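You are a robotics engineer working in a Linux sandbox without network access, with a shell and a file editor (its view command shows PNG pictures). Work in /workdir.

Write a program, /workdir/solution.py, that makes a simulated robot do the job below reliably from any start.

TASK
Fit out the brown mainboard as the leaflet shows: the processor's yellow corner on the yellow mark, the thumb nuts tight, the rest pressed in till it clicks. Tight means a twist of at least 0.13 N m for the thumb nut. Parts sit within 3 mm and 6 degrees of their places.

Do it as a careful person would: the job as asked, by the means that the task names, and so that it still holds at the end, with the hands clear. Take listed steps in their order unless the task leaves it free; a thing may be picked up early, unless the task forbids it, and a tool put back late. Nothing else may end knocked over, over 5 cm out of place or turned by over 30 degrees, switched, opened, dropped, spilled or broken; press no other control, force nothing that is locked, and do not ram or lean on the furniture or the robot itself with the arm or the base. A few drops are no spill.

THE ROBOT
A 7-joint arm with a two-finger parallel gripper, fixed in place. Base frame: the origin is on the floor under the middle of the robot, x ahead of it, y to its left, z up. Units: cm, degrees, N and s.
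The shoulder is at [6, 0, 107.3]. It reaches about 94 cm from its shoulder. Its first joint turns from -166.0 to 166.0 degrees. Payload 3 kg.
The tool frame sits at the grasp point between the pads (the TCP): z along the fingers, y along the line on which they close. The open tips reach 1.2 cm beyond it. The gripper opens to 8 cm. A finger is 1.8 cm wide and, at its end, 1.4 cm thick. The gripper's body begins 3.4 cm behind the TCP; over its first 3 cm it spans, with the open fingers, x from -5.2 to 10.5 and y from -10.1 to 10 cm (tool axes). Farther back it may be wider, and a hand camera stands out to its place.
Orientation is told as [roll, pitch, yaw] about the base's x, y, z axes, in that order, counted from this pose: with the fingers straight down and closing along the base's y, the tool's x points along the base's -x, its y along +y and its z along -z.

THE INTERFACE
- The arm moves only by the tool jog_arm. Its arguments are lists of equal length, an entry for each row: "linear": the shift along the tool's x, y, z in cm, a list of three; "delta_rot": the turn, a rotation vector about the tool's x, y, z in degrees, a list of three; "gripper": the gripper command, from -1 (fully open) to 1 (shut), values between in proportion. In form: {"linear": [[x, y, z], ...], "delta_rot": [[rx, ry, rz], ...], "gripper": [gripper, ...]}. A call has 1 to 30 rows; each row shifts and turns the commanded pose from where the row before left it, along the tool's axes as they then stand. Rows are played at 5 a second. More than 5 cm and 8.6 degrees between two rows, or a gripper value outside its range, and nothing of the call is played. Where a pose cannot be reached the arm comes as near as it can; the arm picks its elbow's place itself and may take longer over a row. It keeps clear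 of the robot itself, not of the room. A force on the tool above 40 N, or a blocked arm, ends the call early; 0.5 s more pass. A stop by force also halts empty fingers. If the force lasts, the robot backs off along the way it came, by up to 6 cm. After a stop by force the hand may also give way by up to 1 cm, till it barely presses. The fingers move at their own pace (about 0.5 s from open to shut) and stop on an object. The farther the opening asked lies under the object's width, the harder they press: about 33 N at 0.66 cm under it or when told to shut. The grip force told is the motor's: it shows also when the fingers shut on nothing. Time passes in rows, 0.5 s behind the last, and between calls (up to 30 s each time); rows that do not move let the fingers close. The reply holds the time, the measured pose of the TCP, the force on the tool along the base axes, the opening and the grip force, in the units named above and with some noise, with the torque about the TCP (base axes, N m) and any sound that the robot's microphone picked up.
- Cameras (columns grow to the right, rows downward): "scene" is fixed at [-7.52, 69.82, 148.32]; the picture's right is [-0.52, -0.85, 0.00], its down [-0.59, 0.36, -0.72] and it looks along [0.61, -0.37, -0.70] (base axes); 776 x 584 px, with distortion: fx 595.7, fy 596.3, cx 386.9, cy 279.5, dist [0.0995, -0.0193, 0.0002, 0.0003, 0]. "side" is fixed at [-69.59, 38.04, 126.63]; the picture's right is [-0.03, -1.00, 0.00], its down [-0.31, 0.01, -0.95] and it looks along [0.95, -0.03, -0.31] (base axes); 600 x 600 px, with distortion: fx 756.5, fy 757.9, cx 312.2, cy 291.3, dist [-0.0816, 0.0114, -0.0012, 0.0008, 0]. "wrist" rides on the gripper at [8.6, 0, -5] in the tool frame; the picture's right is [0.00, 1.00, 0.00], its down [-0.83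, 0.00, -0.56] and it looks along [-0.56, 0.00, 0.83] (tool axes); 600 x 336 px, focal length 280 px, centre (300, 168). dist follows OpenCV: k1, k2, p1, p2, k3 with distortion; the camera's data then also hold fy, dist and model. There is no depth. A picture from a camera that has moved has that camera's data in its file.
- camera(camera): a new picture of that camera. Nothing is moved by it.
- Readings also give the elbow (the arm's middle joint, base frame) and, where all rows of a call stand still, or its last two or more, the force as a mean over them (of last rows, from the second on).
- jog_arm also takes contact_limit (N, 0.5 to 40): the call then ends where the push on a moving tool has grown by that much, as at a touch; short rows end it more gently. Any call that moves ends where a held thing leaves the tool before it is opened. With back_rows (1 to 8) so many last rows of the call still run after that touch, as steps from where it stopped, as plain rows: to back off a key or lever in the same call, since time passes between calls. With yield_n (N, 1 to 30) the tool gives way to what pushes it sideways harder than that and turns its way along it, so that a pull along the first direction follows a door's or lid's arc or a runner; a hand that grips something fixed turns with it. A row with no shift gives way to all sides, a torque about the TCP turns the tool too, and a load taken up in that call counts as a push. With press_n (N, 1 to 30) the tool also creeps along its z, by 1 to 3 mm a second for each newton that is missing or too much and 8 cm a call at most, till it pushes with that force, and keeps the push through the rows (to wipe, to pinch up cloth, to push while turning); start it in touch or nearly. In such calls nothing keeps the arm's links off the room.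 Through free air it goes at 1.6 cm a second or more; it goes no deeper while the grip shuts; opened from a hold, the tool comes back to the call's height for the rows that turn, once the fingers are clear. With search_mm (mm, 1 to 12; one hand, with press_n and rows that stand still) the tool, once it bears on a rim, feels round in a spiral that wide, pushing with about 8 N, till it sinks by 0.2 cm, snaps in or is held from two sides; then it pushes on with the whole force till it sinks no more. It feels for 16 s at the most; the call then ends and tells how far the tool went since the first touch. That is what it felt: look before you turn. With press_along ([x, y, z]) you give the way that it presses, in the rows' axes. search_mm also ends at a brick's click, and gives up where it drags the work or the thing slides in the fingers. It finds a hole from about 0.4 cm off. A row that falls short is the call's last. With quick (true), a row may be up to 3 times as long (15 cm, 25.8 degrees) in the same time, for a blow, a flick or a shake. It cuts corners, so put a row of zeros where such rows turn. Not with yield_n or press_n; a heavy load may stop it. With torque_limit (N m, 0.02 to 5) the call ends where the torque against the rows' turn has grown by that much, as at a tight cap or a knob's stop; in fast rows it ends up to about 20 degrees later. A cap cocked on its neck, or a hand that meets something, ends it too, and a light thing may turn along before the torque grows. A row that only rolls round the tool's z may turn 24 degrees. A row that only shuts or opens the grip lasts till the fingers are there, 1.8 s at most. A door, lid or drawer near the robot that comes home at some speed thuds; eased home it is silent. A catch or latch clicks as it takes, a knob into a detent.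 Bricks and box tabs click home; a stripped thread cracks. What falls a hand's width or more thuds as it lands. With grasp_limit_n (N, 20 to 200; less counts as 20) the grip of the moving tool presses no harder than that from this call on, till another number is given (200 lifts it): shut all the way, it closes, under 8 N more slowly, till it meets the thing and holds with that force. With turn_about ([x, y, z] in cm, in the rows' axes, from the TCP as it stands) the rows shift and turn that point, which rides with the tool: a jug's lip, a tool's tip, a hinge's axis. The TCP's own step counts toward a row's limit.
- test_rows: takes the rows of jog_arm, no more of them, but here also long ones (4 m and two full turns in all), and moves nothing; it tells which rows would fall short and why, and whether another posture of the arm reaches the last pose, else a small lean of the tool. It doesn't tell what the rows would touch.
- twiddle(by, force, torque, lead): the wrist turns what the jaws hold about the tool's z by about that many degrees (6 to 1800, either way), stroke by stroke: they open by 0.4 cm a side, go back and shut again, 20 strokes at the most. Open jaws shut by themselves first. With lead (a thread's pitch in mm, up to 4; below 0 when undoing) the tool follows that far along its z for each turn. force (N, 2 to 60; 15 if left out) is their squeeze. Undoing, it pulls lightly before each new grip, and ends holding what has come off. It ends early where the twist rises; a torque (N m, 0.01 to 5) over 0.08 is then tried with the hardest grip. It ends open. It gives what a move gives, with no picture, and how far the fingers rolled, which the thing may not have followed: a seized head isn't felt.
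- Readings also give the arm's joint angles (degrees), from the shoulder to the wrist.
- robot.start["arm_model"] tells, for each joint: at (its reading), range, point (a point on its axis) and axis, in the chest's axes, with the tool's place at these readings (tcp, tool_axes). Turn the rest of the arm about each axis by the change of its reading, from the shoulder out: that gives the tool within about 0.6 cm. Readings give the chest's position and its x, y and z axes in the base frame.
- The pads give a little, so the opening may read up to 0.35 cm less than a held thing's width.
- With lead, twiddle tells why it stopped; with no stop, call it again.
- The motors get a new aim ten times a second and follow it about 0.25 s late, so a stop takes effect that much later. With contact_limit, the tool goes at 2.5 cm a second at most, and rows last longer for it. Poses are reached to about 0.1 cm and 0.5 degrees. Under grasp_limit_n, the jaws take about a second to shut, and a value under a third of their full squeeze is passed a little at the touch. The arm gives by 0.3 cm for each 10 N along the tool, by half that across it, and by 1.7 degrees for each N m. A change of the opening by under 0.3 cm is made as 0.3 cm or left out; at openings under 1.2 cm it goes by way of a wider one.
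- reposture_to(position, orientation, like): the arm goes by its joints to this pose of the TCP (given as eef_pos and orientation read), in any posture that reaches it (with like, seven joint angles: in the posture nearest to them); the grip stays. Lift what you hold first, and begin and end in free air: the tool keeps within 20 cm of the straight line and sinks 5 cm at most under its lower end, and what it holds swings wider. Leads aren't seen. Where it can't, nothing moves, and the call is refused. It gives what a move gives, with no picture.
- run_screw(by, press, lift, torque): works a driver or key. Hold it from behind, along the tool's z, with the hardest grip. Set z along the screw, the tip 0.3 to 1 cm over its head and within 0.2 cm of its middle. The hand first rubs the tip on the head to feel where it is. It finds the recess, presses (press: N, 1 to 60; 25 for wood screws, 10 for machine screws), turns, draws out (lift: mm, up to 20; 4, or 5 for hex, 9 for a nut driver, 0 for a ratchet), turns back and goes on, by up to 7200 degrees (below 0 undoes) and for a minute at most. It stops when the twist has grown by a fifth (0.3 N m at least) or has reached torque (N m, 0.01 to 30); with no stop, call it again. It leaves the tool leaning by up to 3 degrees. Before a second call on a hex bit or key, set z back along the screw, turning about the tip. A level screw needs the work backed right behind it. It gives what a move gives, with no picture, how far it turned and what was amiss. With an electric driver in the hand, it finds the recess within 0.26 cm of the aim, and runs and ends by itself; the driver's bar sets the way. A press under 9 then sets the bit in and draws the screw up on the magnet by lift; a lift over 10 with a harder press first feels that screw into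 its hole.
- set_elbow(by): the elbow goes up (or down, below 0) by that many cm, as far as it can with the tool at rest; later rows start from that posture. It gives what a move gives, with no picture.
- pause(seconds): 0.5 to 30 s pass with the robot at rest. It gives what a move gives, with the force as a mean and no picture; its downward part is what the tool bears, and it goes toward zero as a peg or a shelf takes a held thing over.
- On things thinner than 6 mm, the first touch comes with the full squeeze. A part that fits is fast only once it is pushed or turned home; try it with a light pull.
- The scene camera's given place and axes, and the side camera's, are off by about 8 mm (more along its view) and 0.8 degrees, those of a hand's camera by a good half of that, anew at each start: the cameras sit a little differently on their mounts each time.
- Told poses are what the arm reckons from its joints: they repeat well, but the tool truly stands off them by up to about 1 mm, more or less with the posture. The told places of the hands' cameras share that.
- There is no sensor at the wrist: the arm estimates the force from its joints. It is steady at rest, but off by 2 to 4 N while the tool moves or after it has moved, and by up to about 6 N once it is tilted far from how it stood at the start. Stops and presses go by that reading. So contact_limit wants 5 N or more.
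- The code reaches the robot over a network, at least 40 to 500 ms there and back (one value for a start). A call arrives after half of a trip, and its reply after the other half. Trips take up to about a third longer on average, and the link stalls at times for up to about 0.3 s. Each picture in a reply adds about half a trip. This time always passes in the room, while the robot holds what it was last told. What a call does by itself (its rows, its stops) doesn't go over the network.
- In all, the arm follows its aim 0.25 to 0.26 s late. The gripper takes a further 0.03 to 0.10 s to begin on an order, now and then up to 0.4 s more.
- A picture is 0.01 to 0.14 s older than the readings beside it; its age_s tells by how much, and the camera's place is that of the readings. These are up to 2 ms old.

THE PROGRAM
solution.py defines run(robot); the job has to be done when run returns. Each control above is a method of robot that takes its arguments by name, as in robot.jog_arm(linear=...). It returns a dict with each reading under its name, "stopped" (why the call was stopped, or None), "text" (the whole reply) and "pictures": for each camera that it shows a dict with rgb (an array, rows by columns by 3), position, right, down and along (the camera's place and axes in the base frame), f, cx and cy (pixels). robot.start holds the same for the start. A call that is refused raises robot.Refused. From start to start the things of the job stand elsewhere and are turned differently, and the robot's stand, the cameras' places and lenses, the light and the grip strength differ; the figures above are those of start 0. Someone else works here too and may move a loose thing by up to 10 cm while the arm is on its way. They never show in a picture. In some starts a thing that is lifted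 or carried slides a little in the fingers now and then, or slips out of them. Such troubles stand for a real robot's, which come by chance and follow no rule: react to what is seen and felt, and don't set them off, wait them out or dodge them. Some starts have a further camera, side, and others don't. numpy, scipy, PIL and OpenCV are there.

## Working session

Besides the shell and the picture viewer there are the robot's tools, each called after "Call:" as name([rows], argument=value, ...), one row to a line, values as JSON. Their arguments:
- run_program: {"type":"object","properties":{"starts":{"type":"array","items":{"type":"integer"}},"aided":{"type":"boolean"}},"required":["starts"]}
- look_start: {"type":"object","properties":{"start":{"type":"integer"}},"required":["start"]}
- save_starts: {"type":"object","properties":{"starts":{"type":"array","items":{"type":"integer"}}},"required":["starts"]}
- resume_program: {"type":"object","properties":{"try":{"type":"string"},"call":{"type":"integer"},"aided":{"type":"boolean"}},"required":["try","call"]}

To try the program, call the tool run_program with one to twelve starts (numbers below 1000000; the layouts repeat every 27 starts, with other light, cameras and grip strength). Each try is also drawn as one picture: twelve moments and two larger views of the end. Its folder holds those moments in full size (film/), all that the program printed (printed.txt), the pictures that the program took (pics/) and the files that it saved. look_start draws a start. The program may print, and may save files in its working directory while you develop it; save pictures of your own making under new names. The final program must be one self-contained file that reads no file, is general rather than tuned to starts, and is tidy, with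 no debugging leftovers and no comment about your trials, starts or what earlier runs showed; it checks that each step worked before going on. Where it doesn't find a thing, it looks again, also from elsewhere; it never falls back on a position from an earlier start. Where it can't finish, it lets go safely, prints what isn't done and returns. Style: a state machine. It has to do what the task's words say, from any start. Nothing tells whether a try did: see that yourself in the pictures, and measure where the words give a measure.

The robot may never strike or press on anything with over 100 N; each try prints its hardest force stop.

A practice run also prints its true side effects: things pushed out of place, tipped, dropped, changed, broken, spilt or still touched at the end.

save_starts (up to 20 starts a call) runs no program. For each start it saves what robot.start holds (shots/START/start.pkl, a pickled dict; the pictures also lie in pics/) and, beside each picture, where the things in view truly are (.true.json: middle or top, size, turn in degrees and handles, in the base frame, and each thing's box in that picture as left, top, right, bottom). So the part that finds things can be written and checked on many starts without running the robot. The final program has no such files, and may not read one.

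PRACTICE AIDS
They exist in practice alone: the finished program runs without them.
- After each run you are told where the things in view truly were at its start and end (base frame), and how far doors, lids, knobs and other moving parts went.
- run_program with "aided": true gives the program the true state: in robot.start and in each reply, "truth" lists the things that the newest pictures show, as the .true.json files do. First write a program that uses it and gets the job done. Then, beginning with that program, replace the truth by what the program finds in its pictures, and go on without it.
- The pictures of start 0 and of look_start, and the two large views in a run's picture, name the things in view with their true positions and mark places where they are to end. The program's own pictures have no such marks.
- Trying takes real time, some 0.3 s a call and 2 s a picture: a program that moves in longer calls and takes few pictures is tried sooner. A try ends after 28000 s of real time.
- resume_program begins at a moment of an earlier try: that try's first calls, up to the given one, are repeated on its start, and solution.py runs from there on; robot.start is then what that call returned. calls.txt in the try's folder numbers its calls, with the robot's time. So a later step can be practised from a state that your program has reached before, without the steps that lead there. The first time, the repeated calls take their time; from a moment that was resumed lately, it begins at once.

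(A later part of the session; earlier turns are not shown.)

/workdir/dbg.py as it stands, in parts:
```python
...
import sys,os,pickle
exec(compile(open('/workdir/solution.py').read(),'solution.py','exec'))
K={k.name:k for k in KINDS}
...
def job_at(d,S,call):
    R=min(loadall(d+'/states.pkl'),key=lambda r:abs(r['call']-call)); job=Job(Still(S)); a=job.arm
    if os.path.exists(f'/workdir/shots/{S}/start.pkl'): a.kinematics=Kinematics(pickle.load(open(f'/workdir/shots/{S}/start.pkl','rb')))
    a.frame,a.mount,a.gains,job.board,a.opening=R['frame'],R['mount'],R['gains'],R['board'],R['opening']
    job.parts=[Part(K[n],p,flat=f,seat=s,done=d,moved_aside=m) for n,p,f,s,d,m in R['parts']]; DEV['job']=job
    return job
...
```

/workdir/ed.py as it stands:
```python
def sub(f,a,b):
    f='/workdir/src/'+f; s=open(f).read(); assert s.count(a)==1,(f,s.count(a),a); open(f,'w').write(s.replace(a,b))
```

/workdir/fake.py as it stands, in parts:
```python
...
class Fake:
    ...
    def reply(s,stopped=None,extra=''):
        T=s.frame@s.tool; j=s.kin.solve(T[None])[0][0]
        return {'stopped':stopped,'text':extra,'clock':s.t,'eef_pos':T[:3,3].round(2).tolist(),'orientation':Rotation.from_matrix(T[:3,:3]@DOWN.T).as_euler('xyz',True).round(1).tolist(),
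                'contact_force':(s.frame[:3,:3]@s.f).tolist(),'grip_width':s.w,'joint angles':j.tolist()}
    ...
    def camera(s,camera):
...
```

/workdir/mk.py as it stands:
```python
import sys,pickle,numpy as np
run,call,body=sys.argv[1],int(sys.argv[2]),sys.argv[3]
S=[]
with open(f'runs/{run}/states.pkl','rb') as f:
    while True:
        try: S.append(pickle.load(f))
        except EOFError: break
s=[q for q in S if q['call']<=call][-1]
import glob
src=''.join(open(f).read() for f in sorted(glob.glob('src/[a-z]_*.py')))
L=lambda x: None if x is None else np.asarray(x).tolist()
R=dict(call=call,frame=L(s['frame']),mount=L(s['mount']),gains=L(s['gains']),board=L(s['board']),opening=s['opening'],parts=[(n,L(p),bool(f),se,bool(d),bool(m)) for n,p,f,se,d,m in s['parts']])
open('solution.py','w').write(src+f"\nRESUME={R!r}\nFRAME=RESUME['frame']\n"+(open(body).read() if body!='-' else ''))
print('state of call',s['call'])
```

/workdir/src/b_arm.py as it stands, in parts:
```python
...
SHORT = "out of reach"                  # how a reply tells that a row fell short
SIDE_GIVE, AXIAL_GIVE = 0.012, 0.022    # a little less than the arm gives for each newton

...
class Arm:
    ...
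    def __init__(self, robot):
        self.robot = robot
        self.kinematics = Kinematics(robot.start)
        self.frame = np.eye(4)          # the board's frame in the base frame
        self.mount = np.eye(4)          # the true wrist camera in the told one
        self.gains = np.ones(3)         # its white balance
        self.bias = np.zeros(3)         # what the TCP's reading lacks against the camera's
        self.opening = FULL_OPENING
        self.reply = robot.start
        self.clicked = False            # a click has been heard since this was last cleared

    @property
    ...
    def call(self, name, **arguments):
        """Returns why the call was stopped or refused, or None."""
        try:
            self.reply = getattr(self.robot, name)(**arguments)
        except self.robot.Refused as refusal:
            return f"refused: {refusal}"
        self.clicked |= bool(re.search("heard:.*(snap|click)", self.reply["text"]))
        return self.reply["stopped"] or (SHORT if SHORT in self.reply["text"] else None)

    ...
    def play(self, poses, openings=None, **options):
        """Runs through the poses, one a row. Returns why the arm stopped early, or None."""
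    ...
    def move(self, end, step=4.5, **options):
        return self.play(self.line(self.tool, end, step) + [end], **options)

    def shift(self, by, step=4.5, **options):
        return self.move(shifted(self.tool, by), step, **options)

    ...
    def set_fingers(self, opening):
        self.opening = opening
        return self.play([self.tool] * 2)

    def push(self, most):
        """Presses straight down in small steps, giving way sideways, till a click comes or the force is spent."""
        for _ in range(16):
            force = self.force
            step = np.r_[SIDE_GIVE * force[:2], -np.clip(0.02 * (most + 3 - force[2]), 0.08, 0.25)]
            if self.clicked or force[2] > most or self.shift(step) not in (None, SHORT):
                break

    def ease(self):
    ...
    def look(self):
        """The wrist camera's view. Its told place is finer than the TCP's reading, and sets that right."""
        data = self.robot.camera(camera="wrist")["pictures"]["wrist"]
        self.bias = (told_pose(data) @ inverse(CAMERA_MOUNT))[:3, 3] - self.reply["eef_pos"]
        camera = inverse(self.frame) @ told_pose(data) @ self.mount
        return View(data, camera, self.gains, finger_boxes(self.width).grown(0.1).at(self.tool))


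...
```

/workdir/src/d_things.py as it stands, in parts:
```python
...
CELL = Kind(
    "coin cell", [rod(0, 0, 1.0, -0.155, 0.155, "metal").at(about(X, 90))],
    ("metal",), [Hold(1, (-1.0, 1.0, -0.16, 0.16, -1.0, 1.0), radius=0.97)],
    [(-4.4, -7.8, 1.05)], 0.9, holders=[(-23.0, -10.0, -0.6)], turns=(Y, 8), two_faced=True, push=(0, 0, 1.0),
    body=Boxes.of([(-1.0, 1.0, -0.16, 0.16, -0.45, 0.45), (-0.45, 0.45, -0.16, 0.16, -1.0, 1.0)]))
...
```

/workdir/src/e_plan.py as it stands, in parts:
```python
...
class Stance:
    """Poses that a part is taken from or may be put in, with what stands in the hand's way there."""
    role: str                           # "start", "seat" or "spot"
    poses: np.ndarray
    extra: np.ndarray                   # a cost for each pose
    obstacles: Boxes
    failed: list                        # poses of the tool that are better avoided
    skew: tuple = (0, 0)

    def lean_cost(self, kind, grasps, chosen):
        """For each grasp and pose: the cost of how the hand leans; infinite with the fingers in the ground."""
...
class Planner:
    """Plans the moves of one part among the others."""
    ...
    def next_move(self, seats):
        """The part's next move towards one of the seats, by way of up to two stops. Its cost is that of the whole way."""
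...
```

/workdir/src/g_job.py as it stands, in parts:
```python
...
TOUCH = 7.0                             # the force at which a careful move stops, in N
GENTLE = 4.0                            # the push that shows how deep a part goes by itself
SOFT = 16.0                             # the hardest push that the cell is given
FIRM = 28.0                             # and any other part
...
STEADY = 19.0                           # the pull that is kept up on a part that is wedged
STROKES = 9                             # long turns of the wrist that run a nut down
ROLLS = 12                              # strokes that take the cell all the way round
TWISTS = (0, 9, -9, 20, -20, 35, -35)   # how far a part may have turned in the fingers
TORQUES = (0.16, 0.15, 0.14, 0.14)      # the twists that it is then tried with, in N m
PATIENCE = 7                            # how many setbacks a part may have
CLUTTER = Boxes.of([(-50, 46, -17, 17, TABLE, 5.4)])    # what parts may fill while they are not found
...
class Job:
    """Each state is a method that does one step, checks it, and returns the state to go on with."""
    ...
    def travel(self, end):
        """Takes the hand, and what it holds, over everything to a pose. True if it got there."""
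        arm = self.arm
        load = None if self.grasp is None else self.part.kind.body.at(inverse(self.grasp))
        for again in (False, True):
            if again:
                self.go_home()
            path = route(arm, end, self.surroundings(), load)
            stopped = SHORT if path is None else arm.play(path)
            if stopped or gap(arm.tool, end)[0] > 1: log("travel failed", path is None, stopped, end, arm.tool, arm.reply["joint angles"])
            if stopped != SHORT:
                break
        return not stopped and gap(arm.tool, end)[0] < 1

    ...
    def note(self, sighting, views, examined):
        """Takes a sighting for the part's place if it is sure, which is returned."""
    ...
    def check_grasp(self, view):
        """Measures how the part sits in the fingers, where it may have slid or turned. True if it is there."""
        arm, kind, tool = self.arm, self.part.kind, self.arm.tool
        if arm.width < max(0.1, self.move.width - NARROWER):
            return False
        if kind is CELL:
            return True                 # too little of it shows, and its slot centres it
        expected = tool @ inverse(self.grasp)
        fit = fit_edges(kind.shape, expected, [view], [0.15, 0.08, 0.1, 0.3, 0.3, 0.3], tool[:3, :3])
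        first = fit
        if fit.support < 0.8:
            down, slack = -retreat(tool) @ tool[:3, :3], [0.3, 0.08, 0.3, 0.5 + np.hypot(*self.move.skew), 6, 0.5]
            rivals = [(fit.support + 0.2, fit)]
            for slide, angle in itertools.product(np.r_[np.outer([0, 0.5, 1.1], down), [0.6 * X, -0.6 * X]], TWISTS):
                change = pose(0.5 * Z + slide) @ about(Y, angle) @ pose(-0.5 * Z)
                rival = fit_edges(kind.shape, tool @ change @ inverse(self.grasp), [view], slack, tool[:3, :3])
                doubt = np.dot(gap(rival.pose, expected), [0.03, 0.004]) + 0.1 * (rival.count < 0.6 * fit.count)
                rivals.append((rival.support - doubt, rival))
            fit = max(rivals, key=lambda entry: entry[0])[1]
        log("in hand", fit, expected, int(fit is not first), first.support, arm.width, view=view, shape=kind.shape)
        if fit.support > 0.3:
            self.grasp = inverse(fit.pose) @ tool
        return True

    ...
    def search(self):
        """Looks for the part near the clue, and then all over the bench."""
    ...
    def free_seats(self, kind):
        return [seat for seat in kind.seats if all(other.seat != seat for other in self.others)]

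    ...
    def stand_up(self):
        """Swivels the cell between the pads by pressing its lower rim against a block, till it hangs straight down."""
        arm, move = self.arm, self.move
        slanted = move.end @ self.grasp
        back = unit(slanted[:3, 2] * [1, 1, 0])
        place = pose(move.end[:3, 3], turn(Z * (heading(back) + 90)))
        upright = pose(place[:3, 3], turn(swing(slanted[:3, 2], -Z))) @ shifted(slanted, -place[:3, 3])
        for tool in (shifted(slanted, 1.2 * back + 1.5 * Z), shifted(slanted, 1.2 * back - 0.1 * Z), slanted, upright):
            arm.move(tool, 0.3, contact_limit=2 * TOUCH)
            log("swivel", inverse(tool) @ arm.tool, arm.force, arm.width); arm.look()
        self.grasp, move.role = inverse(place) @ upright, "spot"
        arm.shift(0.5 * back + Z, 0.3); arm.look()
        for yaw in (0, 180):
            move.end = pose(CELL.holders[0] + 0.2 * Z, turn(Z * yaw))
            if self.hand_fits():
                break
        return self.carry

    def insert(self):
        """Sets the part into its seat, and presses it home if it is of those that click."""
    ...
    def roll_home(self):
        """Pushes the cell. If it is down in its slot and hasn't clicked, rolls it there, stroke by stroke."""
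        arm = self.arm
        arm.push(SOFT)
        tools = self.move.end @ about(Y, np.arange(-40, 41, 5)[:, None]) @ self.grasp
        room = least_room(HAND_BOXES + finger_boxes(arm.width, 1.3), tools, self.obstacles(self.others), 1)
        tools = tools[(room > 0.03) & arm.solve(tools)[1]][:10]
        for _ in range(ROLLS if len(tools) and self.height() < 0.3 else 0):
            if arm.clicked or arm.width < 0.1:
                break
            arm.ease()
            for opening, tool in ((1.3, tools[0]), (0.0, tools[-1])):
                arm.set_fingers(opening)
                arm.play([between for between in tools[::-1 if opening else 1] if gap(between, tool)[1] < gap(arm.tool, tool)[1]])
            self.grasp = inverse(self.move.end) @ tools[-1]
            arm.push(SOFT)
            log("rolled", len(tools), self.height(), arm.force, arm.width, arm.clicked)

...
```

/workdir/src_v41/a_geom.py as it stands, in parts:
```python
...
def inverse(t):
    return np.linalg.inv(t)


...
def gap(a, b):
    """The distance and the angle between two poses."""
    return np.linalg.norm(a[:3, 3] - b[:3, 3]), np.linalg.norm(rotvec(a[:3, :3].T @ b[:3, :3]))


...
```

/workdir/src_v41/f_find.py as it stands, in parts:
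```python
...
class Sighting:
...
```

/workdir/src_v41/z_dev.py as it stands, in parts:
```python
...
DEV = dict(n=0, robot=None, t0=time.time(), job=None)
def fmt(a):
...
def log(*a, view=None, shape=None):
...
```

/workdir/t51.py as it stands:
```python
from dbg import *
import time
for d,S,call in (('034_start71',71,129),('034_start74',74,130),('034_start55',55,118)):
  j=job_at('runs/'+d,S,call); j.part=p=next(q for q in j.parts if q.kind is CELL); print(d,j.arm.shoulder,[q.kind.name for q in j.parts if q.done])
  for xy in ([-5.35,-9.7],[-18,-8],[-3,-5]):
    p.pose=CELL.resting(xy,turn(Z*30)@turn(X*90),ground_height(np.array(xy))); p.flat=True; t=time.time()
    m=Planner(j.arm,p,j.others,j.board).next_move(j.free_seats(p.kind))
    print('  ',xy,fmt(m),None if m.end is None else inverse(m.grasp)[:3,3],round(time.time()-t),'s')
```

```bash
cd /workdir && cat > /tmp/e2.py <<'EOF'
import sys; sys.path.insert(0,'/workdir')
from ed import sub
sub('g_job.py','''            for opening, tool in ((1.3, tools[0]), (0.0, tools[-1])):
                arm.set_fingers(opening)
                arm.play([between for between in tools[::-1 if opening else 1] if gap(between, tool)[1] < gap(arm.tool, tool)[1]])
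''','''            arm.set_fingers(1.3)
            arm.move(tools[0])
            arm.set_fingers(0.0)
            arm.play(list(tools), contact_limit=SOFT)
''')
EOF
python /tmp/e2.py && ./build.sh && cat dbg.py | head -40 && OMP_NUM_THREADS=1 python t51.py; cat > t56.py <<'EOF'
from dbg import *
import time
for d,S,call in (('034_start71',71,129),('034_start74',74,130),('034_start55',55,118),('034_start78',78,93),('034_start54',54,183)):
  j=job_at('runs/'+d,S,call); j.part=p=next(q for q in j.parts if q.kind is CELL); print(d,j.arm.shoulder,[q.kind.name for q in j.parts if q.done])
  j.note(Sighting(p.pose,True,1,1),[],False); t=time.time()
  m=Planner(j.arm,p,j.others,j.board).next_move(j.free_seats(p.kind))
  print('  ',fmt(p.pose),fmt(m),round(time.time()-t),'s')
EOF
OMP_NUM_THREADS=1 python t56.py
```

```text
2306 solution.py
"""helpers: load a job from a states.pkl entry"""
import sys,os,pickle
exec(compile(open('/workdir/solution.py').read(),'solution.py','exec'))
K={k.name:k for k in KINDS}
def loadall(f):
    out=[]
    with open(f,'rb') as g:
        while True:
            try: out.append(pickle.load(g))
            except EOFError: return out
class Still:
    class Refused(Exception): pass
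    def __init__(s,S): s.start=pickle.load(open(f'/workdir/shots/{S%27}/start.pkl','rb'))
def job_at(d,S,call):
    R=min(loadall(d+'/states.pkl'),key=lambda r:abs(r['call']-call)); job=Job(Still(S)); a=job.arm
    if os.path.exists(f'/workdir/shots/{S}/start.pkl'): a.kinematics=Kinematics(pickle.load(open(f'/workdir/shots/{S}/start.pkl','rb')))
    a.frame,a.mount,a.gains,job.board,a.opening=R['frame'],R['mount'],R['gains'],R['board'],R['opening']
    job.parts=[Part(K[n],p,flat=f,seat=s,done=d,moved_aside=m) for n,p,f,s,d,m in R['parts']]; DEV['job']=job
    return job
def put(arm,T):
    T=arm.frame@T; j=arm.kinematics.solve(T[None])[0][0]
    arm.reply=dict(arm.reply,**{'eef_pos':T[:3,3].tolist(),'orientation':Rotation.from_matrix(T[:3,:3]@DOWN.T).as_euler('xyz',True).tolist(),'joint angles':j.tolist()})
def views_of(d):
    R=loadall(d+'/states.pkl')[0]; out={}; import glob,json
    files=[(np.array(json.load(open(f))['position']),int(os.path.basename(f).split('_')[0]),f[:-4]+'png') for f in sorted(glob.glob(d+'/pics/*_wrist.json'))]
    for c in loadall(d+'/cams.pkl'):
        f=min(files,key=lambda k:np.linalg.norm(k[0]-c['position'])+.001*abs(k[1]-c['call']))[2]
        c=dict(c,rgb=cv2.imread(f)[:,:,::-1]); C=inverse(R['frame'])@told_pose(c); tool=C@inverse(CAMERA_MOUNT)
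        out[c['call']]=View(c,C@R['mount'],R['gains'],finger_boxes(c['width']).grown(.1).at(tool)); out[c['call']].tool=tool; out[c['call']].width=c['width']
    return out
def crop(v,p,half=11,W=400):
    c=v.project(np.array(p,float)); h=half*280/np.linalg.norm(v.eye-p); sc=W/2/h; A=np.array([[sc,0,W/2-sc*c[0]],[0,sc,W*3/8-sc*c[1]]])
    return cv2.warpAffine((255*np.clip(v.image/200,0,1)**.7).astype(np.uint8)[:,:,::-1],A,(W,W*3//4),flags=cv2.INTER_CUBIC)
def sheet(ims,cols=3,f='view/m.jpg'):
    ims=list(ims)
    while len(ims)%cols: ims.append(ims[0]*0)
    cv2.imwrite(f,np.vstack([np.hstack(ims[i:i+cols]) for i in range(0,len(ims),cols)]))
034_start71 [-19.11 -53.79  32.26] ['processor', 'square heat sink', 'narrow heat sink']
   [-5.35, -9.7] cost 18.1 skew (-19, 0) w 2.0 at [ 0.    1.12 -0.63] lean 0 yaw 11 -> prop [19.4 -9.5 -0.5] lean 40 yaw 90 [-0.63  0.    1.12] 2 s
   [-18, -8] cost 7.3 skew (0, 0) w 2.0 at [ 0.    1.12 -0.63] lean 0 yaw 75 -> prop [19.4 -9.5 -0.5] lean 40 yaw 90 [-0.63  0.    1.12] 0 s
   [-3, -5] cost 8.8 skew (0, 0) w 2.0 at [ 0.   -1.12 -0.63] lean 0 yaw 30 -> prop [18.  -7.8 -0.5] lean 40 yaw 0 [0.63 0.   1.12] 0 s
034_start74 [-14.15 -63.74  32.25] ['processor', 'square heat sink', 'narrow heat sink']
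   [-5.35, -9.7] cost 16.5 skew (-19, 0) w 2.0 at [0.   1.12 0.63] lean 0 yaw 11 -> prop [16.6 -9.5 -0.5] lean 40 yaw -90 [-0.63 -0.    1.12] 2 s
   [-18, -8] cost 10.4 skew (0, 0) w 2.0 at [ 0.   -1.12  0.63] lean 0 yaw -105 -> prop [18.  -7.8 -0.5] lean 40 yaw 0 [ 0.63 -0.    1.12] 1 s
   [-3, -5] cost 8.5 skew (0, 0) w 2.0 at [ 0.   -1.12 -0.63] lean 0 yaw 30 -> prop [18.  -7.8 -0.5] lean 40 yaw 0 [0.63 0.   1.12] 0 s
034_start55 [-14.21 -58.69  32.3 ] ['processor', 'square heat sink', 'narrow heat sink']
   [-5.35, -9.7] cost 17.1 skew (-19, 0) w 2.0 at [ 0.    1.12 -0.63] lean 0 yaw 11 -> prop [ 18.  -11.2  -0.5] lean 40 yaw 0 [-0.63  0.    1.12] 2 s
   [-18, -8] cost 6.1 skew (0, 0) w 2.0 at [ 0.    1.12 -0.63] lean 0 yaw 75 -> prop [ 18.  -11.2  -0.5] lean 40 yaw 0 [-0.63  0.    1.12] 0 s
   [-3, -5] cost 15.4 skew (0, 0) w 2.0 at [ 0.   -1.12  0.  ] lean 0 yaw 30 -> spot [-25.   11.   -1.4] lean 0 yaw 30 [0.   0.   1.12] 1 s
034_start71 [-19.11 -53.79  32.26] ['processor', 'square heat sink', 'narrow heat sink']
   [-22.91 -10.06  -0.59]r[0.  0.  0.9] cost 8.3 skew (0, 0) w 0.3 at [0.54 0.   1.56] lean 45 yaw -89 -> seat [-4.4 -7.8  1. ] lean 45 yaw -90 4 s
034_start74 [-14.15 -63.74  32.25] ['processor', 'square heat sink', 'narrow heat sink']
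   [-22.97  -9.99  -0.59]r[0. 0. 2.] cost 2.5 skew (0, 0) w 0.3 at [-0.2   0.    1.49] lean 8 yaw 92 -> seat [-4.4 -7.8  1. ] lean 8 yaw 90 0 s
034_start55 [-14.21 -58.69  32.3 ] ['processor', 'square heat sink', 'narrow heat sink']
   [-22.93  -9.96  -0.61]r[0.  0.  2.1] cost 2.3 skew (0, 0) w 0.3 at [-0.    0.    1.38] lean 0 yaw 92 -> seat [-4.4 -7.8  1. ] lean 0 yaw 90 0 s
034_start78 [ -9.14 -63.81  32.21] ['processor', 'square heat sink', 'narrow heat sink']
   [-23.16 -10.01  -0.6 ]r[0. 0. 0.] NONE 0 s
034_start54 [-14.22 -63.73  32.26] ['processor', 'square heat sink', 'narrow heat sink']
   [-22.89 -10.01  -0.59]r[0.  0.  0.5] cost 2.6 skew (0, 0) w 0.3 at [-0.42  0.    1.56] lean 15 yaw 90 -> seat [-4.4 -7.8  1. ] lean 15 yaw 90 0 s
```

```bash
cd /workdir && cat > x8.py <<'EOF'

_choose=Job.choose
def choose(self):
    c=next(p for p in self.parts if p.kind is CELL)
    if c.done: return self.finish
    if not DEV.get('normed'):
        DEV['normed']=True; self.part=c; self.note(Sighting(c.pose,True,1,1),[],False)
    return _choose(self)
Job.choose=choose
EOF
python mk.py 034_start71 129 x8.py
```

```text
state of call 129
```

Call:
resume_program(try="034_start71", call=129)

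```text
start 71: the program ran to its end; ended at 324 s after 19 calls; force stops 0; side effects: none; picture: runs/042_start71/film.png
truly, at the start (base frame, cm): processor middle [63.6, 5.0, 74.4], turned -45.0 degrees; finned cooler middle [72.8, 9.2, 75.0], turned -45.0 degrees; thumb nut middle [68.2, 1.4, 75.3], turned -2.0 degrees; thumb nut middle [56.8, 4.5, 75.3], turned -14.0 degrees; thumb nut middle [53.2, 7.9, 75.3], turned -4.0 degrees; thumb nut middle [92.1, 2.2, 75.3], turned -99.0 degrees; orange fan middle [84.2, 1.5, 74.1], turned 58.0 degrees; memory stick middle [84.7, 10.5, 75.2], turned -45.0 degrees; memory stick middle [87.5, 13.3, 75.2], turned -45.0 degrees; graphics card middle [44.2, 41.5, 76.9], turned 102.0 degrees; network card middle [25.0, 46.3, 74.1], turned -125.0 degrees; blue drive middle [39.4, 55.9, 74.0], turned -74.0 degrees; square heat sink middle [30.3, 52.0, 74.1], turned 80.0 degrees; narrow heat sink middle [35.9, 62.4, 73.1], turned -150.0 degrees; coin cell middle [34.3, 33.6, 74.4], turned -45.0 degrees; brown mainboard middle [57.6, 24.4, 75.7], turned -45.0 degrees
truly, at the end (base frame, cm): processor middle [62.7, 22.5, 75.5], turned -45.0 degrees; finned cooler middle [72.8, 9.2, 75.0], turned -45.0 degrees; thumb nut middle [68.2, 1.4, 75.3], turned -2.0 degrees; thumb nut middle [56.8, 4.5, 75.3], turned -14.0 degrees; thumb nut middle [53.2, 8.0, 75.3], turned -4.0 degrees; thumb nut middle [92.1, 2.2, 75.3], turned -99.0 degrees; orange fan middle [84.2, 1.5, 74.1], turned 58.0 degrees; memory stick middle [84.7, 10.5, 75.2], turned -45.0 degrees; memory stick middle [87.5, 13.3, 75.2], turned -45.0 degrees; graphics card middle [44.2, 41.4, 76.9], turned 103.0 degrees; network card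 middle [25.0, 46.3, 74.1], turned -125.0 degrees; blue drive middle [39.4, 55.9, 74.0], turned -74.0 degrees; square heat sink middle [46.3, 25.6, 75.7], turned 135.0 degrees; narrow heat sink middle [67.0, 18.2, 76.0], turned -45.0 degrees; coin cell middle [49.0, 22.0, 76.2], turned -44.0 degrees; brown mainboard middle [57.7, 24.4, 75.7], turned -45.0 degrees
The board is fitted out.
real 68 setbacks []
```

```bash
cd /workdir && cat runs/042_start71/log.txt | cut -c1-200; python mk.py 040_start71 190 x8.py
```

```text
129 t0  == choose 
129 t0  plan coin cell cost 8.3 skew (0, 0) w 0.3 at [0.54 0.   1.56] lean 45 yaw -89 -> seat [-4.4 -7.8  1. ] lean 45 yaw -90
129 t0  == approach coin cell
132 t298 #1 hover [sup 0.83 col 0.48 m 1.28 flat  at [-22.9 -10.1  -0.6] up [-0.  0.  1.]] d [-0.02 -0.02 -0.  ]r[ 0.   0.  -1.2]
132 t298  hover2 [sup 0.84 col 0.45 m 1.39 flat  at [-22.9 -10.4  -0.6] up [-0.  0.  1.]] d [-0.01 -0.32  0.  ]r[ 0.   0.  -1.1]
132 t298  == take coin cell
137 t307  shut 0.23 0.32 [1.34 3.61 0.1 ] [-0.05  0.25 -0.05]r[-0.1  0.2 -0.2]
137 t307  == lift coin cell
138 t309  lifted [ 0.02 -0.24 -0.01]r[ 0.3 -0.   0.1] [-0.21 -0.21 -2.3 ] 0.21
138 t309  == carry coin cell
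140 t312 #2 board [sup 0.96 n 326 at [ 0.08  0.05 -0.04]] d [ 0.08  0.05 -0.04]r[ 0. -0. -0.] 0.96 0.96
140 t312  == insert coin cell
145 t320  lowered [-0.01  0.02  0.22]r[-0.  -0.2  0.4] [ 1.13  0.   -2.5 ] True
145 t320  pushed [-0.01  0.02  0.22]r[-0.  -0.2  0.4] [ 1.13  0.   -2.5 ] True
145 t320  == release coin cell
147 t322  == choose coin cell
147 t322  == finish coin cell
state of call 190
```

Call:
resume_program(try="040_start71", call=190)

```text
start 71: the program ran to its end; ended at 533 s after 68 calls; force stops 1, the hardest at 40 N; side effects: none; picture: runs/043_start71/film.png
truly, at the start (base frame, cm): processor middle [63.6, 5.0, 74.4], turned -45.0 degrees; finned cooler middle [72.8, 9.2, 75.0], turned -45.0 degrees; thumb nut middle [68.2, 1.4, 75.3], turned -2.0 degrees; thumb nut middle [56.8, 4.5, 75.3], turned -14.0 degrees; thumb nut middle [53.2, 7.9, 75.3], turned -4.0 degrees; thumb nut middle [92.1, 2.2, 75.3], turned -99.0 degrees; orange fan middle [84.2, 1.5, 74.1], turned 58.0 degrees; memory stick middle [84.7, 10.5, 75.2], turned -45.0 degrees; memory stick middle [87.5, 13.3, 75.2], turned -45.0 degrees; graphics card middle [44.2, 41.5, 76.9], turned 102.0 degrees; network card middle [25.0, 46.3, 74.1], turned -125.0 degrees; blue drive middle [39.4, 55.9, 74.0], turned -74.0 degrees; square heat sink middle [30.3, 52.0, 74.1], turned 80.0 degrees; narrow heat sink middle [35.9, 62.4, 73.1], turned -150.0 degrees; coin cell middle [34.3, 33.6, 74.4], turned -45.0 degrees; brown mainboard middle [57.6, 24.4, 75.7], turned -45.0 degrees
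truly, at the end (base frame, cm): processor middle [62.7, 22.4, 75.5], turned -45.0 degrees; finned cooler middle [72.8, 9.2, 75.0], turned -45.0 degrees; thumb nut middle [68.3, 1.4, 75.3], turned -2.0 degrees; thumb nut middle [56.8, 4.5, 75.3], turned -14.0 degrees; thumb nut middle [53.2, 8.0, 75.3], turned -4.0 degrees; thumb nut middle [92.2, 2.3, 75.3], turned -99.0 degrees; orange fan middle [84.2, 1.6, 74.1], turned 58.0 degrees; memory stick middle [84.7, 10.5, 75.2], turned -45.0 degrees; memory stick middle [87.5, 13.3, 75.2], turned -45.0 degrees; graphics card middle [44.2, 41.2, 76.9], turned 107.0 degrees; network card middle [25.0, 46.3, 74.1], turned -125.0 degrees; blue drive middle [39.4, 55.8, 74.0], turned -74.0 degrees; square heat sink middle [46.4, 25.5, 75.7], turned 135.0 degrees; narrow heat sink middle [67.0, 18.2, 76.0], turned -45.0 degrees; coin cell middle [49.1, 22.0, 76.1], turned 136.0 degrees; brown mainboard middle [57.7, 24.4, 75.7], turned -45.0 degrees
The board is fitted out.
real 469 setbacks []
```

```bash
cd /workdir && cat runs/043_start71/log.txt | cut -c1-200; tail -9 runs/042_start71/replies.txt | cut -c1-420
```

```text
190 t0  == choose 
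190 t0  plan coin cell cost 8.5 skew (0, 0) w 0.3 at [0.54 0.   1.56] lean 45 yaw -91 -> seat [-4.4 -7.8  1. ] lean 45 yaw -90
190 t0  == approach coin cell
192 t432 #1 hover [sup 0.85 col 0.48 m 1.29 flat  at [-23.  -10.1  -0.6] up [-0. -0.  1.]] d [ 0.1  -0.02  0.  ]r[0.  0.  0.4]
192 t432  hover2 [sup 0.84 col 0.48 m 1.40 flat  at [-23.  -10.1  -0.6] up [-0.  0.  1.]] d [ 0.1  -0.02  0.  ]r[0.  0.  0.7]
192 t432  == take coin cell
196 t439  shut 0.24 0.32 [ 2.12  0.71 -1.4 ] [ 0.05 -0.02 -0.01]r[-0.2 -0.3  0.2]
196 t439  == lift coin cell
197 t441  lifted [-0.03  0.01  0.02]r[-0. -0. -0.] [ 1.55  0.43 -2.7 ] 0.24
197 t441  == carry coin cell
199 t444 #2 board [sup 0.97 n 317 at [ 0.11  0.   -0.03]] d [ 0.11  0.   -0.03]r[-0.   0.  -0.1] 0.97 0.97
199 t444  == insert coin cell
204 t452  lowered [ 0.07  0.02 -0.14]r[0.1 0.1 0.2] [ 0.78 -0.21 -0.8 ] False
218 t471  rolled 10 -0.17 [ 0.37 -1.76 17.8 ] 0.23 False
228 t486  rolled 10 -0.35 [-0.48 -1.48 16.6 ] 0.26 False
238 t501  rolled 10 -0.26 [ 1.57 -1.55 18.2 ] 0.24 False
249 t518  rolled 10 -0.17 [ 0.72 -2.68 18.5 ] 0.23 False
255 t528  rolled 10 0.04 [ 1.56 -3.39  1.9 ] 0.21 True
255 t528  pushed [0.12 0.   0.04]r[ 0.4 -0.  -0.1] [ 1.56 -3.39  1.9 ] True
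255 t528  == release coin cell
257 t531  == choose coin cell
257 t531  == finish coin cell
140 camera {'camera': 'wrist'} taken
141 jog_arm {'linear': 2, 'gripper': 2, 'delta_rot': 2, 'contact_limit': 7.0} clock: 314.1 | eef_pos: [49.57, 21.6, 79.31] | orientation: [0.6, 45.2, -44.7] | contact_force: [0.1, -0.5, -0.8] | wrist_torque: [-0.1, -0.04, -0.12] | grip_width: 0.21 | finger_force: 26.3 | joint angles: [-33.6, 45.6, 47.5, 123.5, 6.4, 49.7, 51.5] | elbow: [31.41, -9.61, 125.4] | joints allow a turn about the tool's z of: [80.0, -300.0] 
142 jog_arm {'linear': 2, 'gripper': 2, 'delta_rot': 2, 'contact_limit': 7.0} clock: 315.3 | eef_pos: [49.48, 21.59, 78.88] | orientation: [-0.1, 45.4, -45.2] | contact_force: [0.2, 0.1, 0.8] | wrist_torque: [-0.18, -0.04, -0.08] | grip_width: 0.21 | finger_force: 25.5 | joint angles: [-33.1, 46.2, 46.9, 123.1, 6.2, 49.9, 51.7] | elbow: [31.69, -9.51, 125.1] | joints allow a turn about the tool's z of: [80.0, -300.0]
143 jog_arm {'linear': 2, 'gripper': 2, 'delta_rot': 2, 'contact_limit': 7.0} clock: 316.4 | eef_pos: [49.47, 21.56, 78.6] | orientation: [0.6, 45.2, -44.7] | contact_force: [2.0, -0.5, -0.2] | wrist_torque: [0.05, 0.02, 0.2] | grip_width: 0.21 | finger_force: 25.6 | joint angles: [-33.1, 46.4, 46.8, 123.4, 6.2, 49.1, 51.2] | elbow: [31.71, -9.59, 125.0] | joints allow a turn about the tool's z of: [90.0, -300.0] | c
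144 jog_arm {'linear': 3, 'gripper': 3, 'delta_rot': 3, 'contact_limit': 7.0} clock: 317.8 | eef_pos: [49.52, 21.61, 78.39] | orientation: [0.4, 45.1, -44.5] | contact_force: [1.1, -0.1, 0.7] | wrist_torque: [-0.16, 0.06, 0.0] | grip_width: 0.21 | finger_force: 25.9 | joint angles: [-32.6, 46.6, 46.5, 123.0, 5.8, 49.3, 51.2] | elbow: [31.89, -9.39, 124.89] | joints allow a turn about the tool's z of: [90.0, -300.0] |
145 jog_arm {'linear': 7, 'gripper': 7, 'delta_rot': 7, 'contact_limit': 7.0} clock: 319.5 | eef_pos: [49.51, 21.61, 77.8] | orientation: [0.3, 45.0, -44.5] | contact_force: [0.8, -0.8, -2.5] | wrist_torque: [-0.08, 0.02, -0.12] | grip_width: 0.21 | finger_force: 25.9 | joint angles: [-32.1, 47.3, 45.9, 122.7, 5.4, 48.8, 51.2] | elbow: [32.1, -9.4, 124.49] | joints allow a turn about the tool's z of: [90.0, -300.0] |
146 jog_arm {'linear': 2, 'gripper': 2, 'delta_rot': 2} clock: 320.7 | eef_pos: [49.5, 21.59, 77.92] | orientation: [0.3, 45.0, -44.5] | contact_force: [1.6, -0.9, -1.6] | mean force: [1.39, -0.85, -1.86] | wrist_torque: [0.04, 0.05, -0.17] | grip_width: 1.3 | finger_force: 0.0 | joint angles: [-32.2, 47.2, 46.0, 122.8, 5.5, 48.9, 51.2] | elbow: [32.11, -9.4, 124.59] | joints allow a turn about the tool's z of: [90.0
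147 jog_arm {'linear': 4, 'gripper': 4, 'delta_rot': 4} clock: 322.3 | eef_pos: [51.52, 19.59, 80.74] | orientation: [0.3, 45.0, -44.5] | contact_force: [0.9, 0.9, -2.0] | wrist_torque: [-0.23, 0.31, -0.2] | grip_width: 1.3 | finger_force: 0.1 | joint angles: [-34.5, 44.4, 46.9, 120.3, 6.3, 54.5, 50.6] | elbow: [31.01, -9.8, 125.89] | joints allow a turn about the tool's z of: [80.0, -300.0] | chest position: [-0.01,
148 jog_arm {'linear': 4, 'gripper': 4, 'delta_rot': 4} clock: 323.8 | eef_pos: [51.55, 19.54, 92.73] | orientation: [0.1, 45.1, -44.8] | contact_force: [0.7, -0.7, -3.8] | wrist_torque: [0.26, 0.16, -0.17] | grip_width: 1.3 | finger_force: 0.1 | joint angles: [-43.6, 30.3, 57.8, 121.5, 14.2, 66.3, 52.2] | elbow: [25.09, -8.6, 132.41] | joints allow a turn about the tool's z of: [70.0, -310.0] | chest position: [-0.0
```

```bash
cd /workdir && cat > solution.py <<'EOF'
def run(robot):
    for c in ('scene','wrist'):
        print([q for q in robot.camera(camera=c).get('truth',[]) if 'cell' in q['name']])
EOF
grep -n "stopped" runs/043_start71/replies.txt | cut -c1-60,560-900 | head; tail -3 runs/043_start71/calls.txt
```

```text
14:204 jog_arm {'linear': 7, 'gripper': 7, 'delta_rot': 7, ' at 40 N | stopped in row 7: the force on the tool changed by as much as was asked; the commanded pose now lies on the row's line, as far along as the tool got
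256 529.5 s jog_arm
257 531.1 s jog_arm
258 532.6 s jog_arm
```

Call:
resume_program(try="043_start71", call=257, aided=true)

```text
start 71: the program ran to its end; ended at 532 s after 2 calls; force stops 0; side effects: none; picture: runs/044_start71/film.png
truly, at the start (base frame, cm): processor middle [63.6, 5.0, 74.4], turned -45.0 degrees; finned cooler middle [72.8, 9.2, 75.0], turned -45.0 degrees; thumb nut middle [68.2, 1.4, 75.3], turned -2.0 degrees; thumb nut middle [56.8, 4.5, 75.3], turned -14.0 degrees; thumb nut middle [53.2, 7.9, 75.3], turned -4.0 degrees; thumb nut middle [92.1, 2.2, 75.3], turned -99.0 degrees; orange fan middle [84.2, 1.5, 74.1], turned 58.0 degrees; memory stick middle [84.7, 10.5, 75.2], turned -45.0 degrees; memory stick middle [87.5, 13.3, 75.2], turned -45.0 degrees; graphics card middle [44.2, 41.5, 76.9], turned 102.0 degrees; network card middle [25.0, 46.3, 74.1], turned -125.0 degrees; blue drive middle [39.4, 55.9, 74.0], turned -74.0 degrees; square heat sink middle [30.3, 52.0, 74.1], turned 80.0 degrees; narrow heat sink middle [35.9, 62.4, 73.1], turned -150.0 degrees; coin cell middle [34.3, 33.6, 74.4], turned -45.0 degrees; brown mainboard middle [57.6, 24.4, 75.7], turned -45.0 degrees
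truly, at the end (base frame, cm): processor middle [62.7, 22.4, 75.5], turned -45.0 degrees; finned cooler middle [72.8, 9.2, 75.0], turned -45.0 degrees; thumb nut middle [68.3, 1.4, 75.3], turned -2.0 degrees; thumb nut middle [56.8, 4.5, 75.3], turned -14.0 degrees; thumb nut middle [53.2, 8.0, 75.3], turned -4.0 degrees; thumb nut middle [92.2, 2.3, 75.3], turned -99.0 degrees; orange fan middle [84.2, 1.6, 74.1], turned 58.0 degrees; memory stick middle [84.7, 10.5, 75.2], turned -45.0 degrees; memory stick middle [87.5, 13.3, 75.2], turned -45.0 degrees; graphics card middle [44.2, 41.2, 76.9], turned 107.0 degrees; network card middle [25.0, 46.3, 74.1], turned -125.0 degrees; blue drive middle [39.4, 55.8, 74.0], turned -74.0 degrees; square heat sink middle [46.4, 25.5, 75.7], turned 135.0 degrees; narrow heat sink middle [67.0, 18.2, 76.0], turned -45.0 degrees; coin cell middle [49.1, 22.0, 76.1], turned 136.0 degrees; brown mainboard middle [57.7, 24.4, 75.7], turned -45.0 degrees
[{'name': 'coin cell', 'centre': [49.1, 22.0, 76.1], 'size': [2.0, 0.3, 2.0], 'yaw': 136.0, 'tilt': 1, 'foot_top_z': [75.1, 77.1]}]
[{'name': 'coin cell', 'centre': [49.1, 22.0, 76.1], 'size': [2.0, 0.3, 2.0], 'yaw': 136.0, 'tilt': 1, 'foot_top_z': [75.1, 77.1]}]
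```

```bash
cd /workdir && cat runs/0*/replies.txt | grep -o "heard: [^|]*" | sort | uniq -c | sort -rn | head; cat > /tmp/e3.py <<'EOF'
import sys; sys.path.insert(0,'/workdir')
from ed import sub
sub('b_arm.py','''        self.clicked |= bool(re.search("heard:.*(snap|click)", self.reply["text"]))
''','''        for sound in re.findall("snap|click|pop", " ".join(re.findall("heard:.*", self.reply["text"]))):
            self.clicked = sound != "pop"
''')
sub('b_arm.py','''        self.clicked = False            # a click has been heard since this was last cleared
''','''        self.clicked = False            # a part has been heard to click in, and not to pop out, since this was cleared
''')
sub('b_arm.py','''        """Presses straight down in small steps, giving way sideways, till a click comes or the force is spent."""
        for _ in range(16):
            force = self.force
            step = np.r_[SIDE_GIVE * force[:2], -np.clip(0.02 * (most + 3 - force[2]), 0.08, 0.25)]
            if self.clicked or force[2] > most or self.shift(step) not in (None, SHORT):
                break
''','''        """Presses straight down in small steps, giving way sideways, up to a force; after a click only gently."""
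        for _ in range(16):
            missing = (GENTLE if self.clicked else most) - self.force[2]
            step = np.r_[SIDE_GIVE * self.force[:2], -np.clip(0.02 * (missing + 3), 0.08, 0.25)]
            if missing < 0 or self.shift(step) not in (None, SHORT):
                break
''')
sub('g_job.py','''GENTLE = 4.0                            # the push that shows how deep a part goes by itself
''','')
sub('b_arm.py','''SIDE_GIVE, AXIAL_GIVE''','''GENTLE = 4.0                            # the push that shows how deep a part goes by itself, in N
SIDE_GIVE, AXIAL_GIVE''') if False else None
s=open('/workdir/src/b_arm.py').read()
s=s.replace('''SIDE_GIVE, AXIAL_GIVE = 0.012''','''GENTLE = 4.0                            # the push that shows how deep a part goes by itself, in N
SIDE_GIVE, AXIAL_GIVE = 0.012''')
open('/workdir/src/b_arm.py','w').write(s)
EOF
python /tmp/e3.py && ./build.sh; cat fake.py | head -150
```

```text
    267 heard: snap
     68 heard: snap 
      4 heard: thud 
      2 heard: thud, thud
      1 heard: thud
      1 heard: pop 
2307 solution.py
"""Kinematic stand-in for the robot, to shake out Python errors.  usage: fake.py layout [drop=name] [move=name] [jam=name] [slide=name] [mute=name] [board=name]"""
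import sys,os,pickle,json,shutil
S=int(sys.argv[1]); OPT=[a.split('=') for a in sys.argv[2:]]
exec(compile(open('/workdir/solution.py').read(),'solution.py','exec'))
K={k.name:k for st in STEPS for k in st}
def opt(what,p):
    for o in OPT:
        if o[0]==what and o[1] in p.kind.name: OPT.remove(o); return True
class Fake:
    class Refused(Exception): pass
    def __init__(s):
        s.start=pickle.load(open(f'/workdir/shots/{S}/start.pkl','rb')); s.kin=Kinematics(s.start)
        s.frame=pickle.load(open('/workdir/frames.pkl','rb'))[S][0]; s.board=np.eye(4)
        s.parts=[Part(K[n],P) for n,P,f in pickle.load(open(f'/workdir/found{S}.pkl','rb'))]
        s.tool=inverse(s.frame)@pose(s.start['eef_pos'],DOWN); s.w=8.; s.held=None; s.t=0; s.f=np.zeros(3); s.run=0
        s.env=Shape([block(-90,90,-17.5,70,-8,TABLE,'white'),block(*MAT_SPAN,TABLE,MAT,'metal')],50)
        s.hold=Shape([block(*np.c_[p[:3,3]-h,p[:3,3]+h].ravel(),'white') for p,h in zip(HOLDERS.poses,HOLDERS.halves)],5)
    def reply(s,stopped=None,extra=''):
        T=s.frame@s.tool; j=s.kin.solve(T[None])[0][0]
        return {'stopped':stopped,'text':extra,'clock':s.t,'eef_pos':T[:3,3].round(2).tolist(),'orientation':Rotation.from_matrix(T[:3,:3]@DOWN.T).as_euler('xyz',True).round(1).tolist(),
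                'contact_force':(s.frame[:3,:3]@s.f).tolist(),'grip_width':s.w,'joint angles':j.tolist()}
    def seat(s,p):
        for q in p.kind.seats:
            P=s.board@pose(q)
            if np.linalg.norm((P-p.pose)[:2,3])<.3 and gap(p.kind.nearest(P,p.pose),p.pose)[1]<12: return P
    def jog_arm(s,linear,delta_rot,gripper,contact_limit=None,**k):
        assert 1<=len(linear)<=30 and len(linear)==len(gripper); extra=''; s.t+=.7
        for l,r in zip(linear,delta_rot):
            pure=np.abs(r[:2]).max()<1e-3 and np.abs(l).max()<1e-3
            if np.linalg.norm(l)>5 or np.linalg.norm(r)>(24 if pure else 8.6): raise s.Refused(f'row {l} {r}')
        for l,r,g in zip(linear,delta_rot,gripper):
            s.t+=.2; s.tool=s.tool@pose(l,turn(r)); w=4*(1-g); s.f=np.zeros(3)
            for p in s.parts:
                if p is not s.held and np.linalg.norm((p.pose-s.tool)[:3,3])<8 and opt('move',p): p.pose=pose([-3,-4,0])@p.pose; print('FAKE moved',p.kind.name)
            if s.held:
                p=s.held; p.pose=s.tool@s.rel; s.run+=np.linalg.norm(l)
                if w>max(s.w-.3,.05): s.held=None; s.w=w; continue
                if s.run>10 and opt('slide',p): s.rel=pose([.3,0,.5])@about(Y,10)@s.rel; print('FAKE slid')
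                if s.run>10 and opt('board',p):
                    d=pose([1.5,2,0],turn(Z*4)); print('FAKE board moved')
                    for q in s.parts:
                        if q.seat: q.pose=d@q.pose
                    s.board=d@s.board
                if s.run>10 and opt('drop',p):
                    p.pose=p.kind.resting(p.pose[:3,3],turn(Z*30),ground_height(p.pose[:3,3])); s.held=None; s.w=0; print('FAKE dropped',p.pose[:3,3]); return s.reply('the held thing left')
                P=s.seat(p); depth=-p.kind.clearance(p.pose)
                if P is not None:
                    if s.fresh: s.fresh=False; s.jam=opt('jam',p)
                    depth=P[2,3]+(.8 if s.jam else .54*(p.kind is NUT))-p.pose[2,3]
                    if depth<-1.2: s.fresh=s.jam or s.fresh
                if depth>0 and s.run>3:
                    s.f=Z*depth*100; 
                    if P is not None and not s.jam:
                        p.seat=True
                        if p.kind not in LAID and not p.done and s.f[2]>15 and not any(o[0]=='mute' and o[1] in p.kind.name for o in OPT): p.done=True; extra='heard: snap'
                    s.f=np.minimum(s.f,contact_limit or 35); s.tool=shifted(s.tool,Z*(depth-s.f[2]/100)); p.pose=s.tool@s.rel
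                    if contact_limit and s.f[2]>=contact_limit: return s.reply('force changed by as much as was asked',extra)
            else:
                for p in s.parts if w<s.w else ():
                    pts=apply(inverse(s.tool)@p.pose,p.kind.shape.patches[0]); pts=pts[(abs(pts[:,0])<.9)&(pts[:,2]<1.2)&(pts[:,2]>-.7)&(abs(pts[:,1])<s.w/2)]
                    if len(pts)>1 and np.ptp(pts[:,1])>w:
                        w=np.ptp(pts[:,1])-.05
                        if not(p.seat and p.kind is NUT): s.held=p; s.rel=inverse(s.tool)@p.pose; s.run=0; s.fresh=True; s.jam=False; p.seat=None
                        break
                if not(w<s.w and 0<s.w<1.8 and w==0 and any(p.seat and p.kind is NUT and np.linalg.norm((p.pose-s.tool)[:2,3])<.3 for p in s.parts)): s.w=w
                for p in s.parts:
                    if s.w==0 and p.seat and np.linalg.norm(apply(p.pose,p.kind.push)-apply(s.tool,TIP*Z))<.3 and opt('mute',p): extra='heard: snap'
        return s.reply(None,extra)
    def reposture_to(s,position,orientation,like):
        s.tool=inverse(s.frame)@pose(position,Rotation.from_euler('xyz',orientation,degrees=True).as_matrix()@DOWN); print('FAKE reposture',np.round(like)); return s.reply()
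    def twiddle(s,**k):
        for p in s.parts:
            if p.kind is NUT and np.linalg.norm((p.pose-s.tool)[:2,3])<.5: p.pose[2,3]=3.13
        s.w=2.7; return s.reply('the twist at the wrist rose to the torque asked for')
    def camera(s,camera):
        if camera!='wrist': return dict(text='',pictures=s.start['pictures'])
        C=s.tool@CAMERA_MOUNT; B=s.frame@C; d=dict(rgb=np.zeros((672,1200,3)),f=560.,cx=600.,cy=336.); v=View(d,C); im=np.full((672,1200,3),90.,np.float32); zb=np.full((672,1200),1e9)
        rays=v.rays(np.dstack(np.meshgrid(np.arange(1200.),np.arange(672.)))).astype(np.float32); col=np.array(list(COLOURS.values()))
        for sh,P in [(s.env,np.eye(4)),(s.hold,np.eye(4)),(BOARD,s.board)]+[(p.kind.shape,p.pose) for p in s.parts]:
            for f,n,c,fin in zip(sh.faces,sh.normals,sh.colours,sh.finned):
                f=apply(P,f); n0=n; n=P[:3,:3]@n
                if (v.eye-f[0])@n<=0: continue
                z=(f-v.eye)@C[:3,2]-.5
                if z.max()<=0: continue
                if z.min()<0: f=np.array([q for i in range(len(f)) for q in ([f[i-1]+(f[i]-f[i-1])*z[i-1]/(z[i-1]-z[i])] if z[i-1]*z[i]<0 else [])+([f[i]] if z[i]>0 else [])])
                px=v.project(f); lo=np.clip(px.min(0),0,[1200,672]).astype(int); hi=np.clip(px.max(0)+2,0,[1200,672]).astype(int)
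                if (hi<=lo).any(): continue
                m=np.zeros((hi-lo)[::-1],np.uint8); cv2.fillConvexPoly(m,((px-lo)*8).round().astype(np.int32),1,8,3); sl=np.s_[lo[1]:hi[1],lo[0]:hi[0]]
                t=((f[0]-v.eye)@n)/(rays[sl]@n+1e-9); m=(m>0)&(t<zb[sl])&(t>0); zb[sl][m]=t[m]
                sc=(.72+.28*n[2]+.08*n[0])*(.87 if sh is s.env else (.8 if sh is CELL.shape else 1.25) if NAMES[c]=='metal' else 1)
                if fin and abs(n0[0])<.5 and n0[2]>-.5: sc=sc*(.8+.3*np.sin(apply(inverse(P),v.eye+rays[sl][m]*t[m][:,None])[:,:1]*20))
                im[sl][m]=col[c]*sc
        im[v.covered(finger_boxes(s.w).at(s.tool))]=60
        im=cv2.resize(im,(600,336),interpolation=cv2.INTER_AREA)+np.random.randn(336,600,3)
        return dict(text='',pictures=dict(wrist=dict(rgb=np.clip(im,0,255).astype(np.uint8),f=280.,cx=300.,cy=168.,position=B[:3,3],right=B[:3,0],down=B[:3,1],along=B[:3,2])))
d=f'/tmp/fake{S}'; shutil.rmtree(d,ignore_errors=True); os.makedirs(d); os.chdir(d)
if 'log' not in globals(): pass
F=Fake(); run(F); print(S,'clock',round(F.t),'unseated',[p.kind.name for p in F.parts if F.seat(p) is None],'unused',OPT)
```

```bash
cd /workdir && cat > /tmp/e4.py <<'EOF'
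import sys; sys.path.insert(0,'/workdir')
from ed import sub
sub('g_job.py','''            log("swivel", inverse(tool) @ arm.tool, arm.force, arm.width); arm.look()
''','''            log("swivel", inverse(tool) @ arm.tool, arm.force, arm.width)
''')
sub('g_job.py','''0.3); arm.look()
''','''0.3)
''')
sub('g_job.py','''        first = fit
''','')
sub('g_job.py','''int(fit is not first), first.support, ''','')
sub('g_job.py','''            if stopped or gap(arm.tool, end)[0] > 1: log("travel failed", path''','''            log("travel failed", path''')
sub('g_job.py','''arm.reply["joint angles"])
            if stopped != SHORT''','''arm.reply["joint angles"]) if stopped or gap(arm.tool, end)[0] > 1 else 0
            if stopped != SHORT''')
sub('e_plan.py','''# "start", "seat" or "spot"''','''# "start", "seat", "spot" or "prop"''')
sub('g_job.py','''TWISTS = (0, 9, -9, 20, -20, 35, -35)   # how far a part may have turned in the fingers
TORQUES = (0.16, 0.15, 0.14, 0.14)      # the twists that it is then tried with, in N m
''','''TWISTS = (0, 9, -9, 20, -20, 35, -35)   # how far a part may have turned in the fingers
''')
sub('g_job.py','''that run a nut down
''','''that run a nut down
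TORQUES = (0.16, 0.15, 0.14, 0.14)      # the twists that it is then tried with, in N m
''')
EOF
python /tmp/e4.py && cat > build.sh <<'EOF'
#!/bin/sh
cd /workdir
if [ "$1" = final ]; then cat src/[a-y]_*.py | grep -v '^ *log(' > solution.py; else cat src/[a-z]_*.py > solution.py; fi
python -m py_compile solution.py && wc -l solution.py
EOF
./build.sh final && awk 'length>120 {print FILENAME": "FNR": "length}' solution.py; python -m pyflakes solution.py 2>&1 | head; grep -n "log" solution.py
```

```text
2212 solution.py
solution.py: 450: 122
solution.py: 790: 127
solution.py: 814: 122
solution.py: 826: 125
solution.py: 1142: 124
solution.py: 1165: 122
solution.py: 1308: 121
solution.py: 1318: 121
solution.py: 1373: 129
solution.py: 1440: 123
solution.py: 1444: 124
solution.py: 1503: 121
solution.py: 1566: 121
solution.py: 1677: 121
solution.py: 1817: 122
solution.py: 1840: 122
solution.py: 2091: 123
solution.py: 2150: 121
solution.py: 2186: 121
python3.13: No module named pyflakes
366:    """Log brightness, and the log colour that is left without it."""
367:    logs = np.log(np.maximum(rgb, 0) + np.float32(8))
368:    light = logs.mean(-1)
369:    return light, logs - light[..., None]
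377:    """From 0 to 1: how well log colours suit the materials with these numbers, whatever the light."""
533:        above = light - np.log(self.background(level) + 8.0)
1526:        merit = support + 0.6 * colour + details + 0.15 * np.log(shown + 0.5) + likely
```

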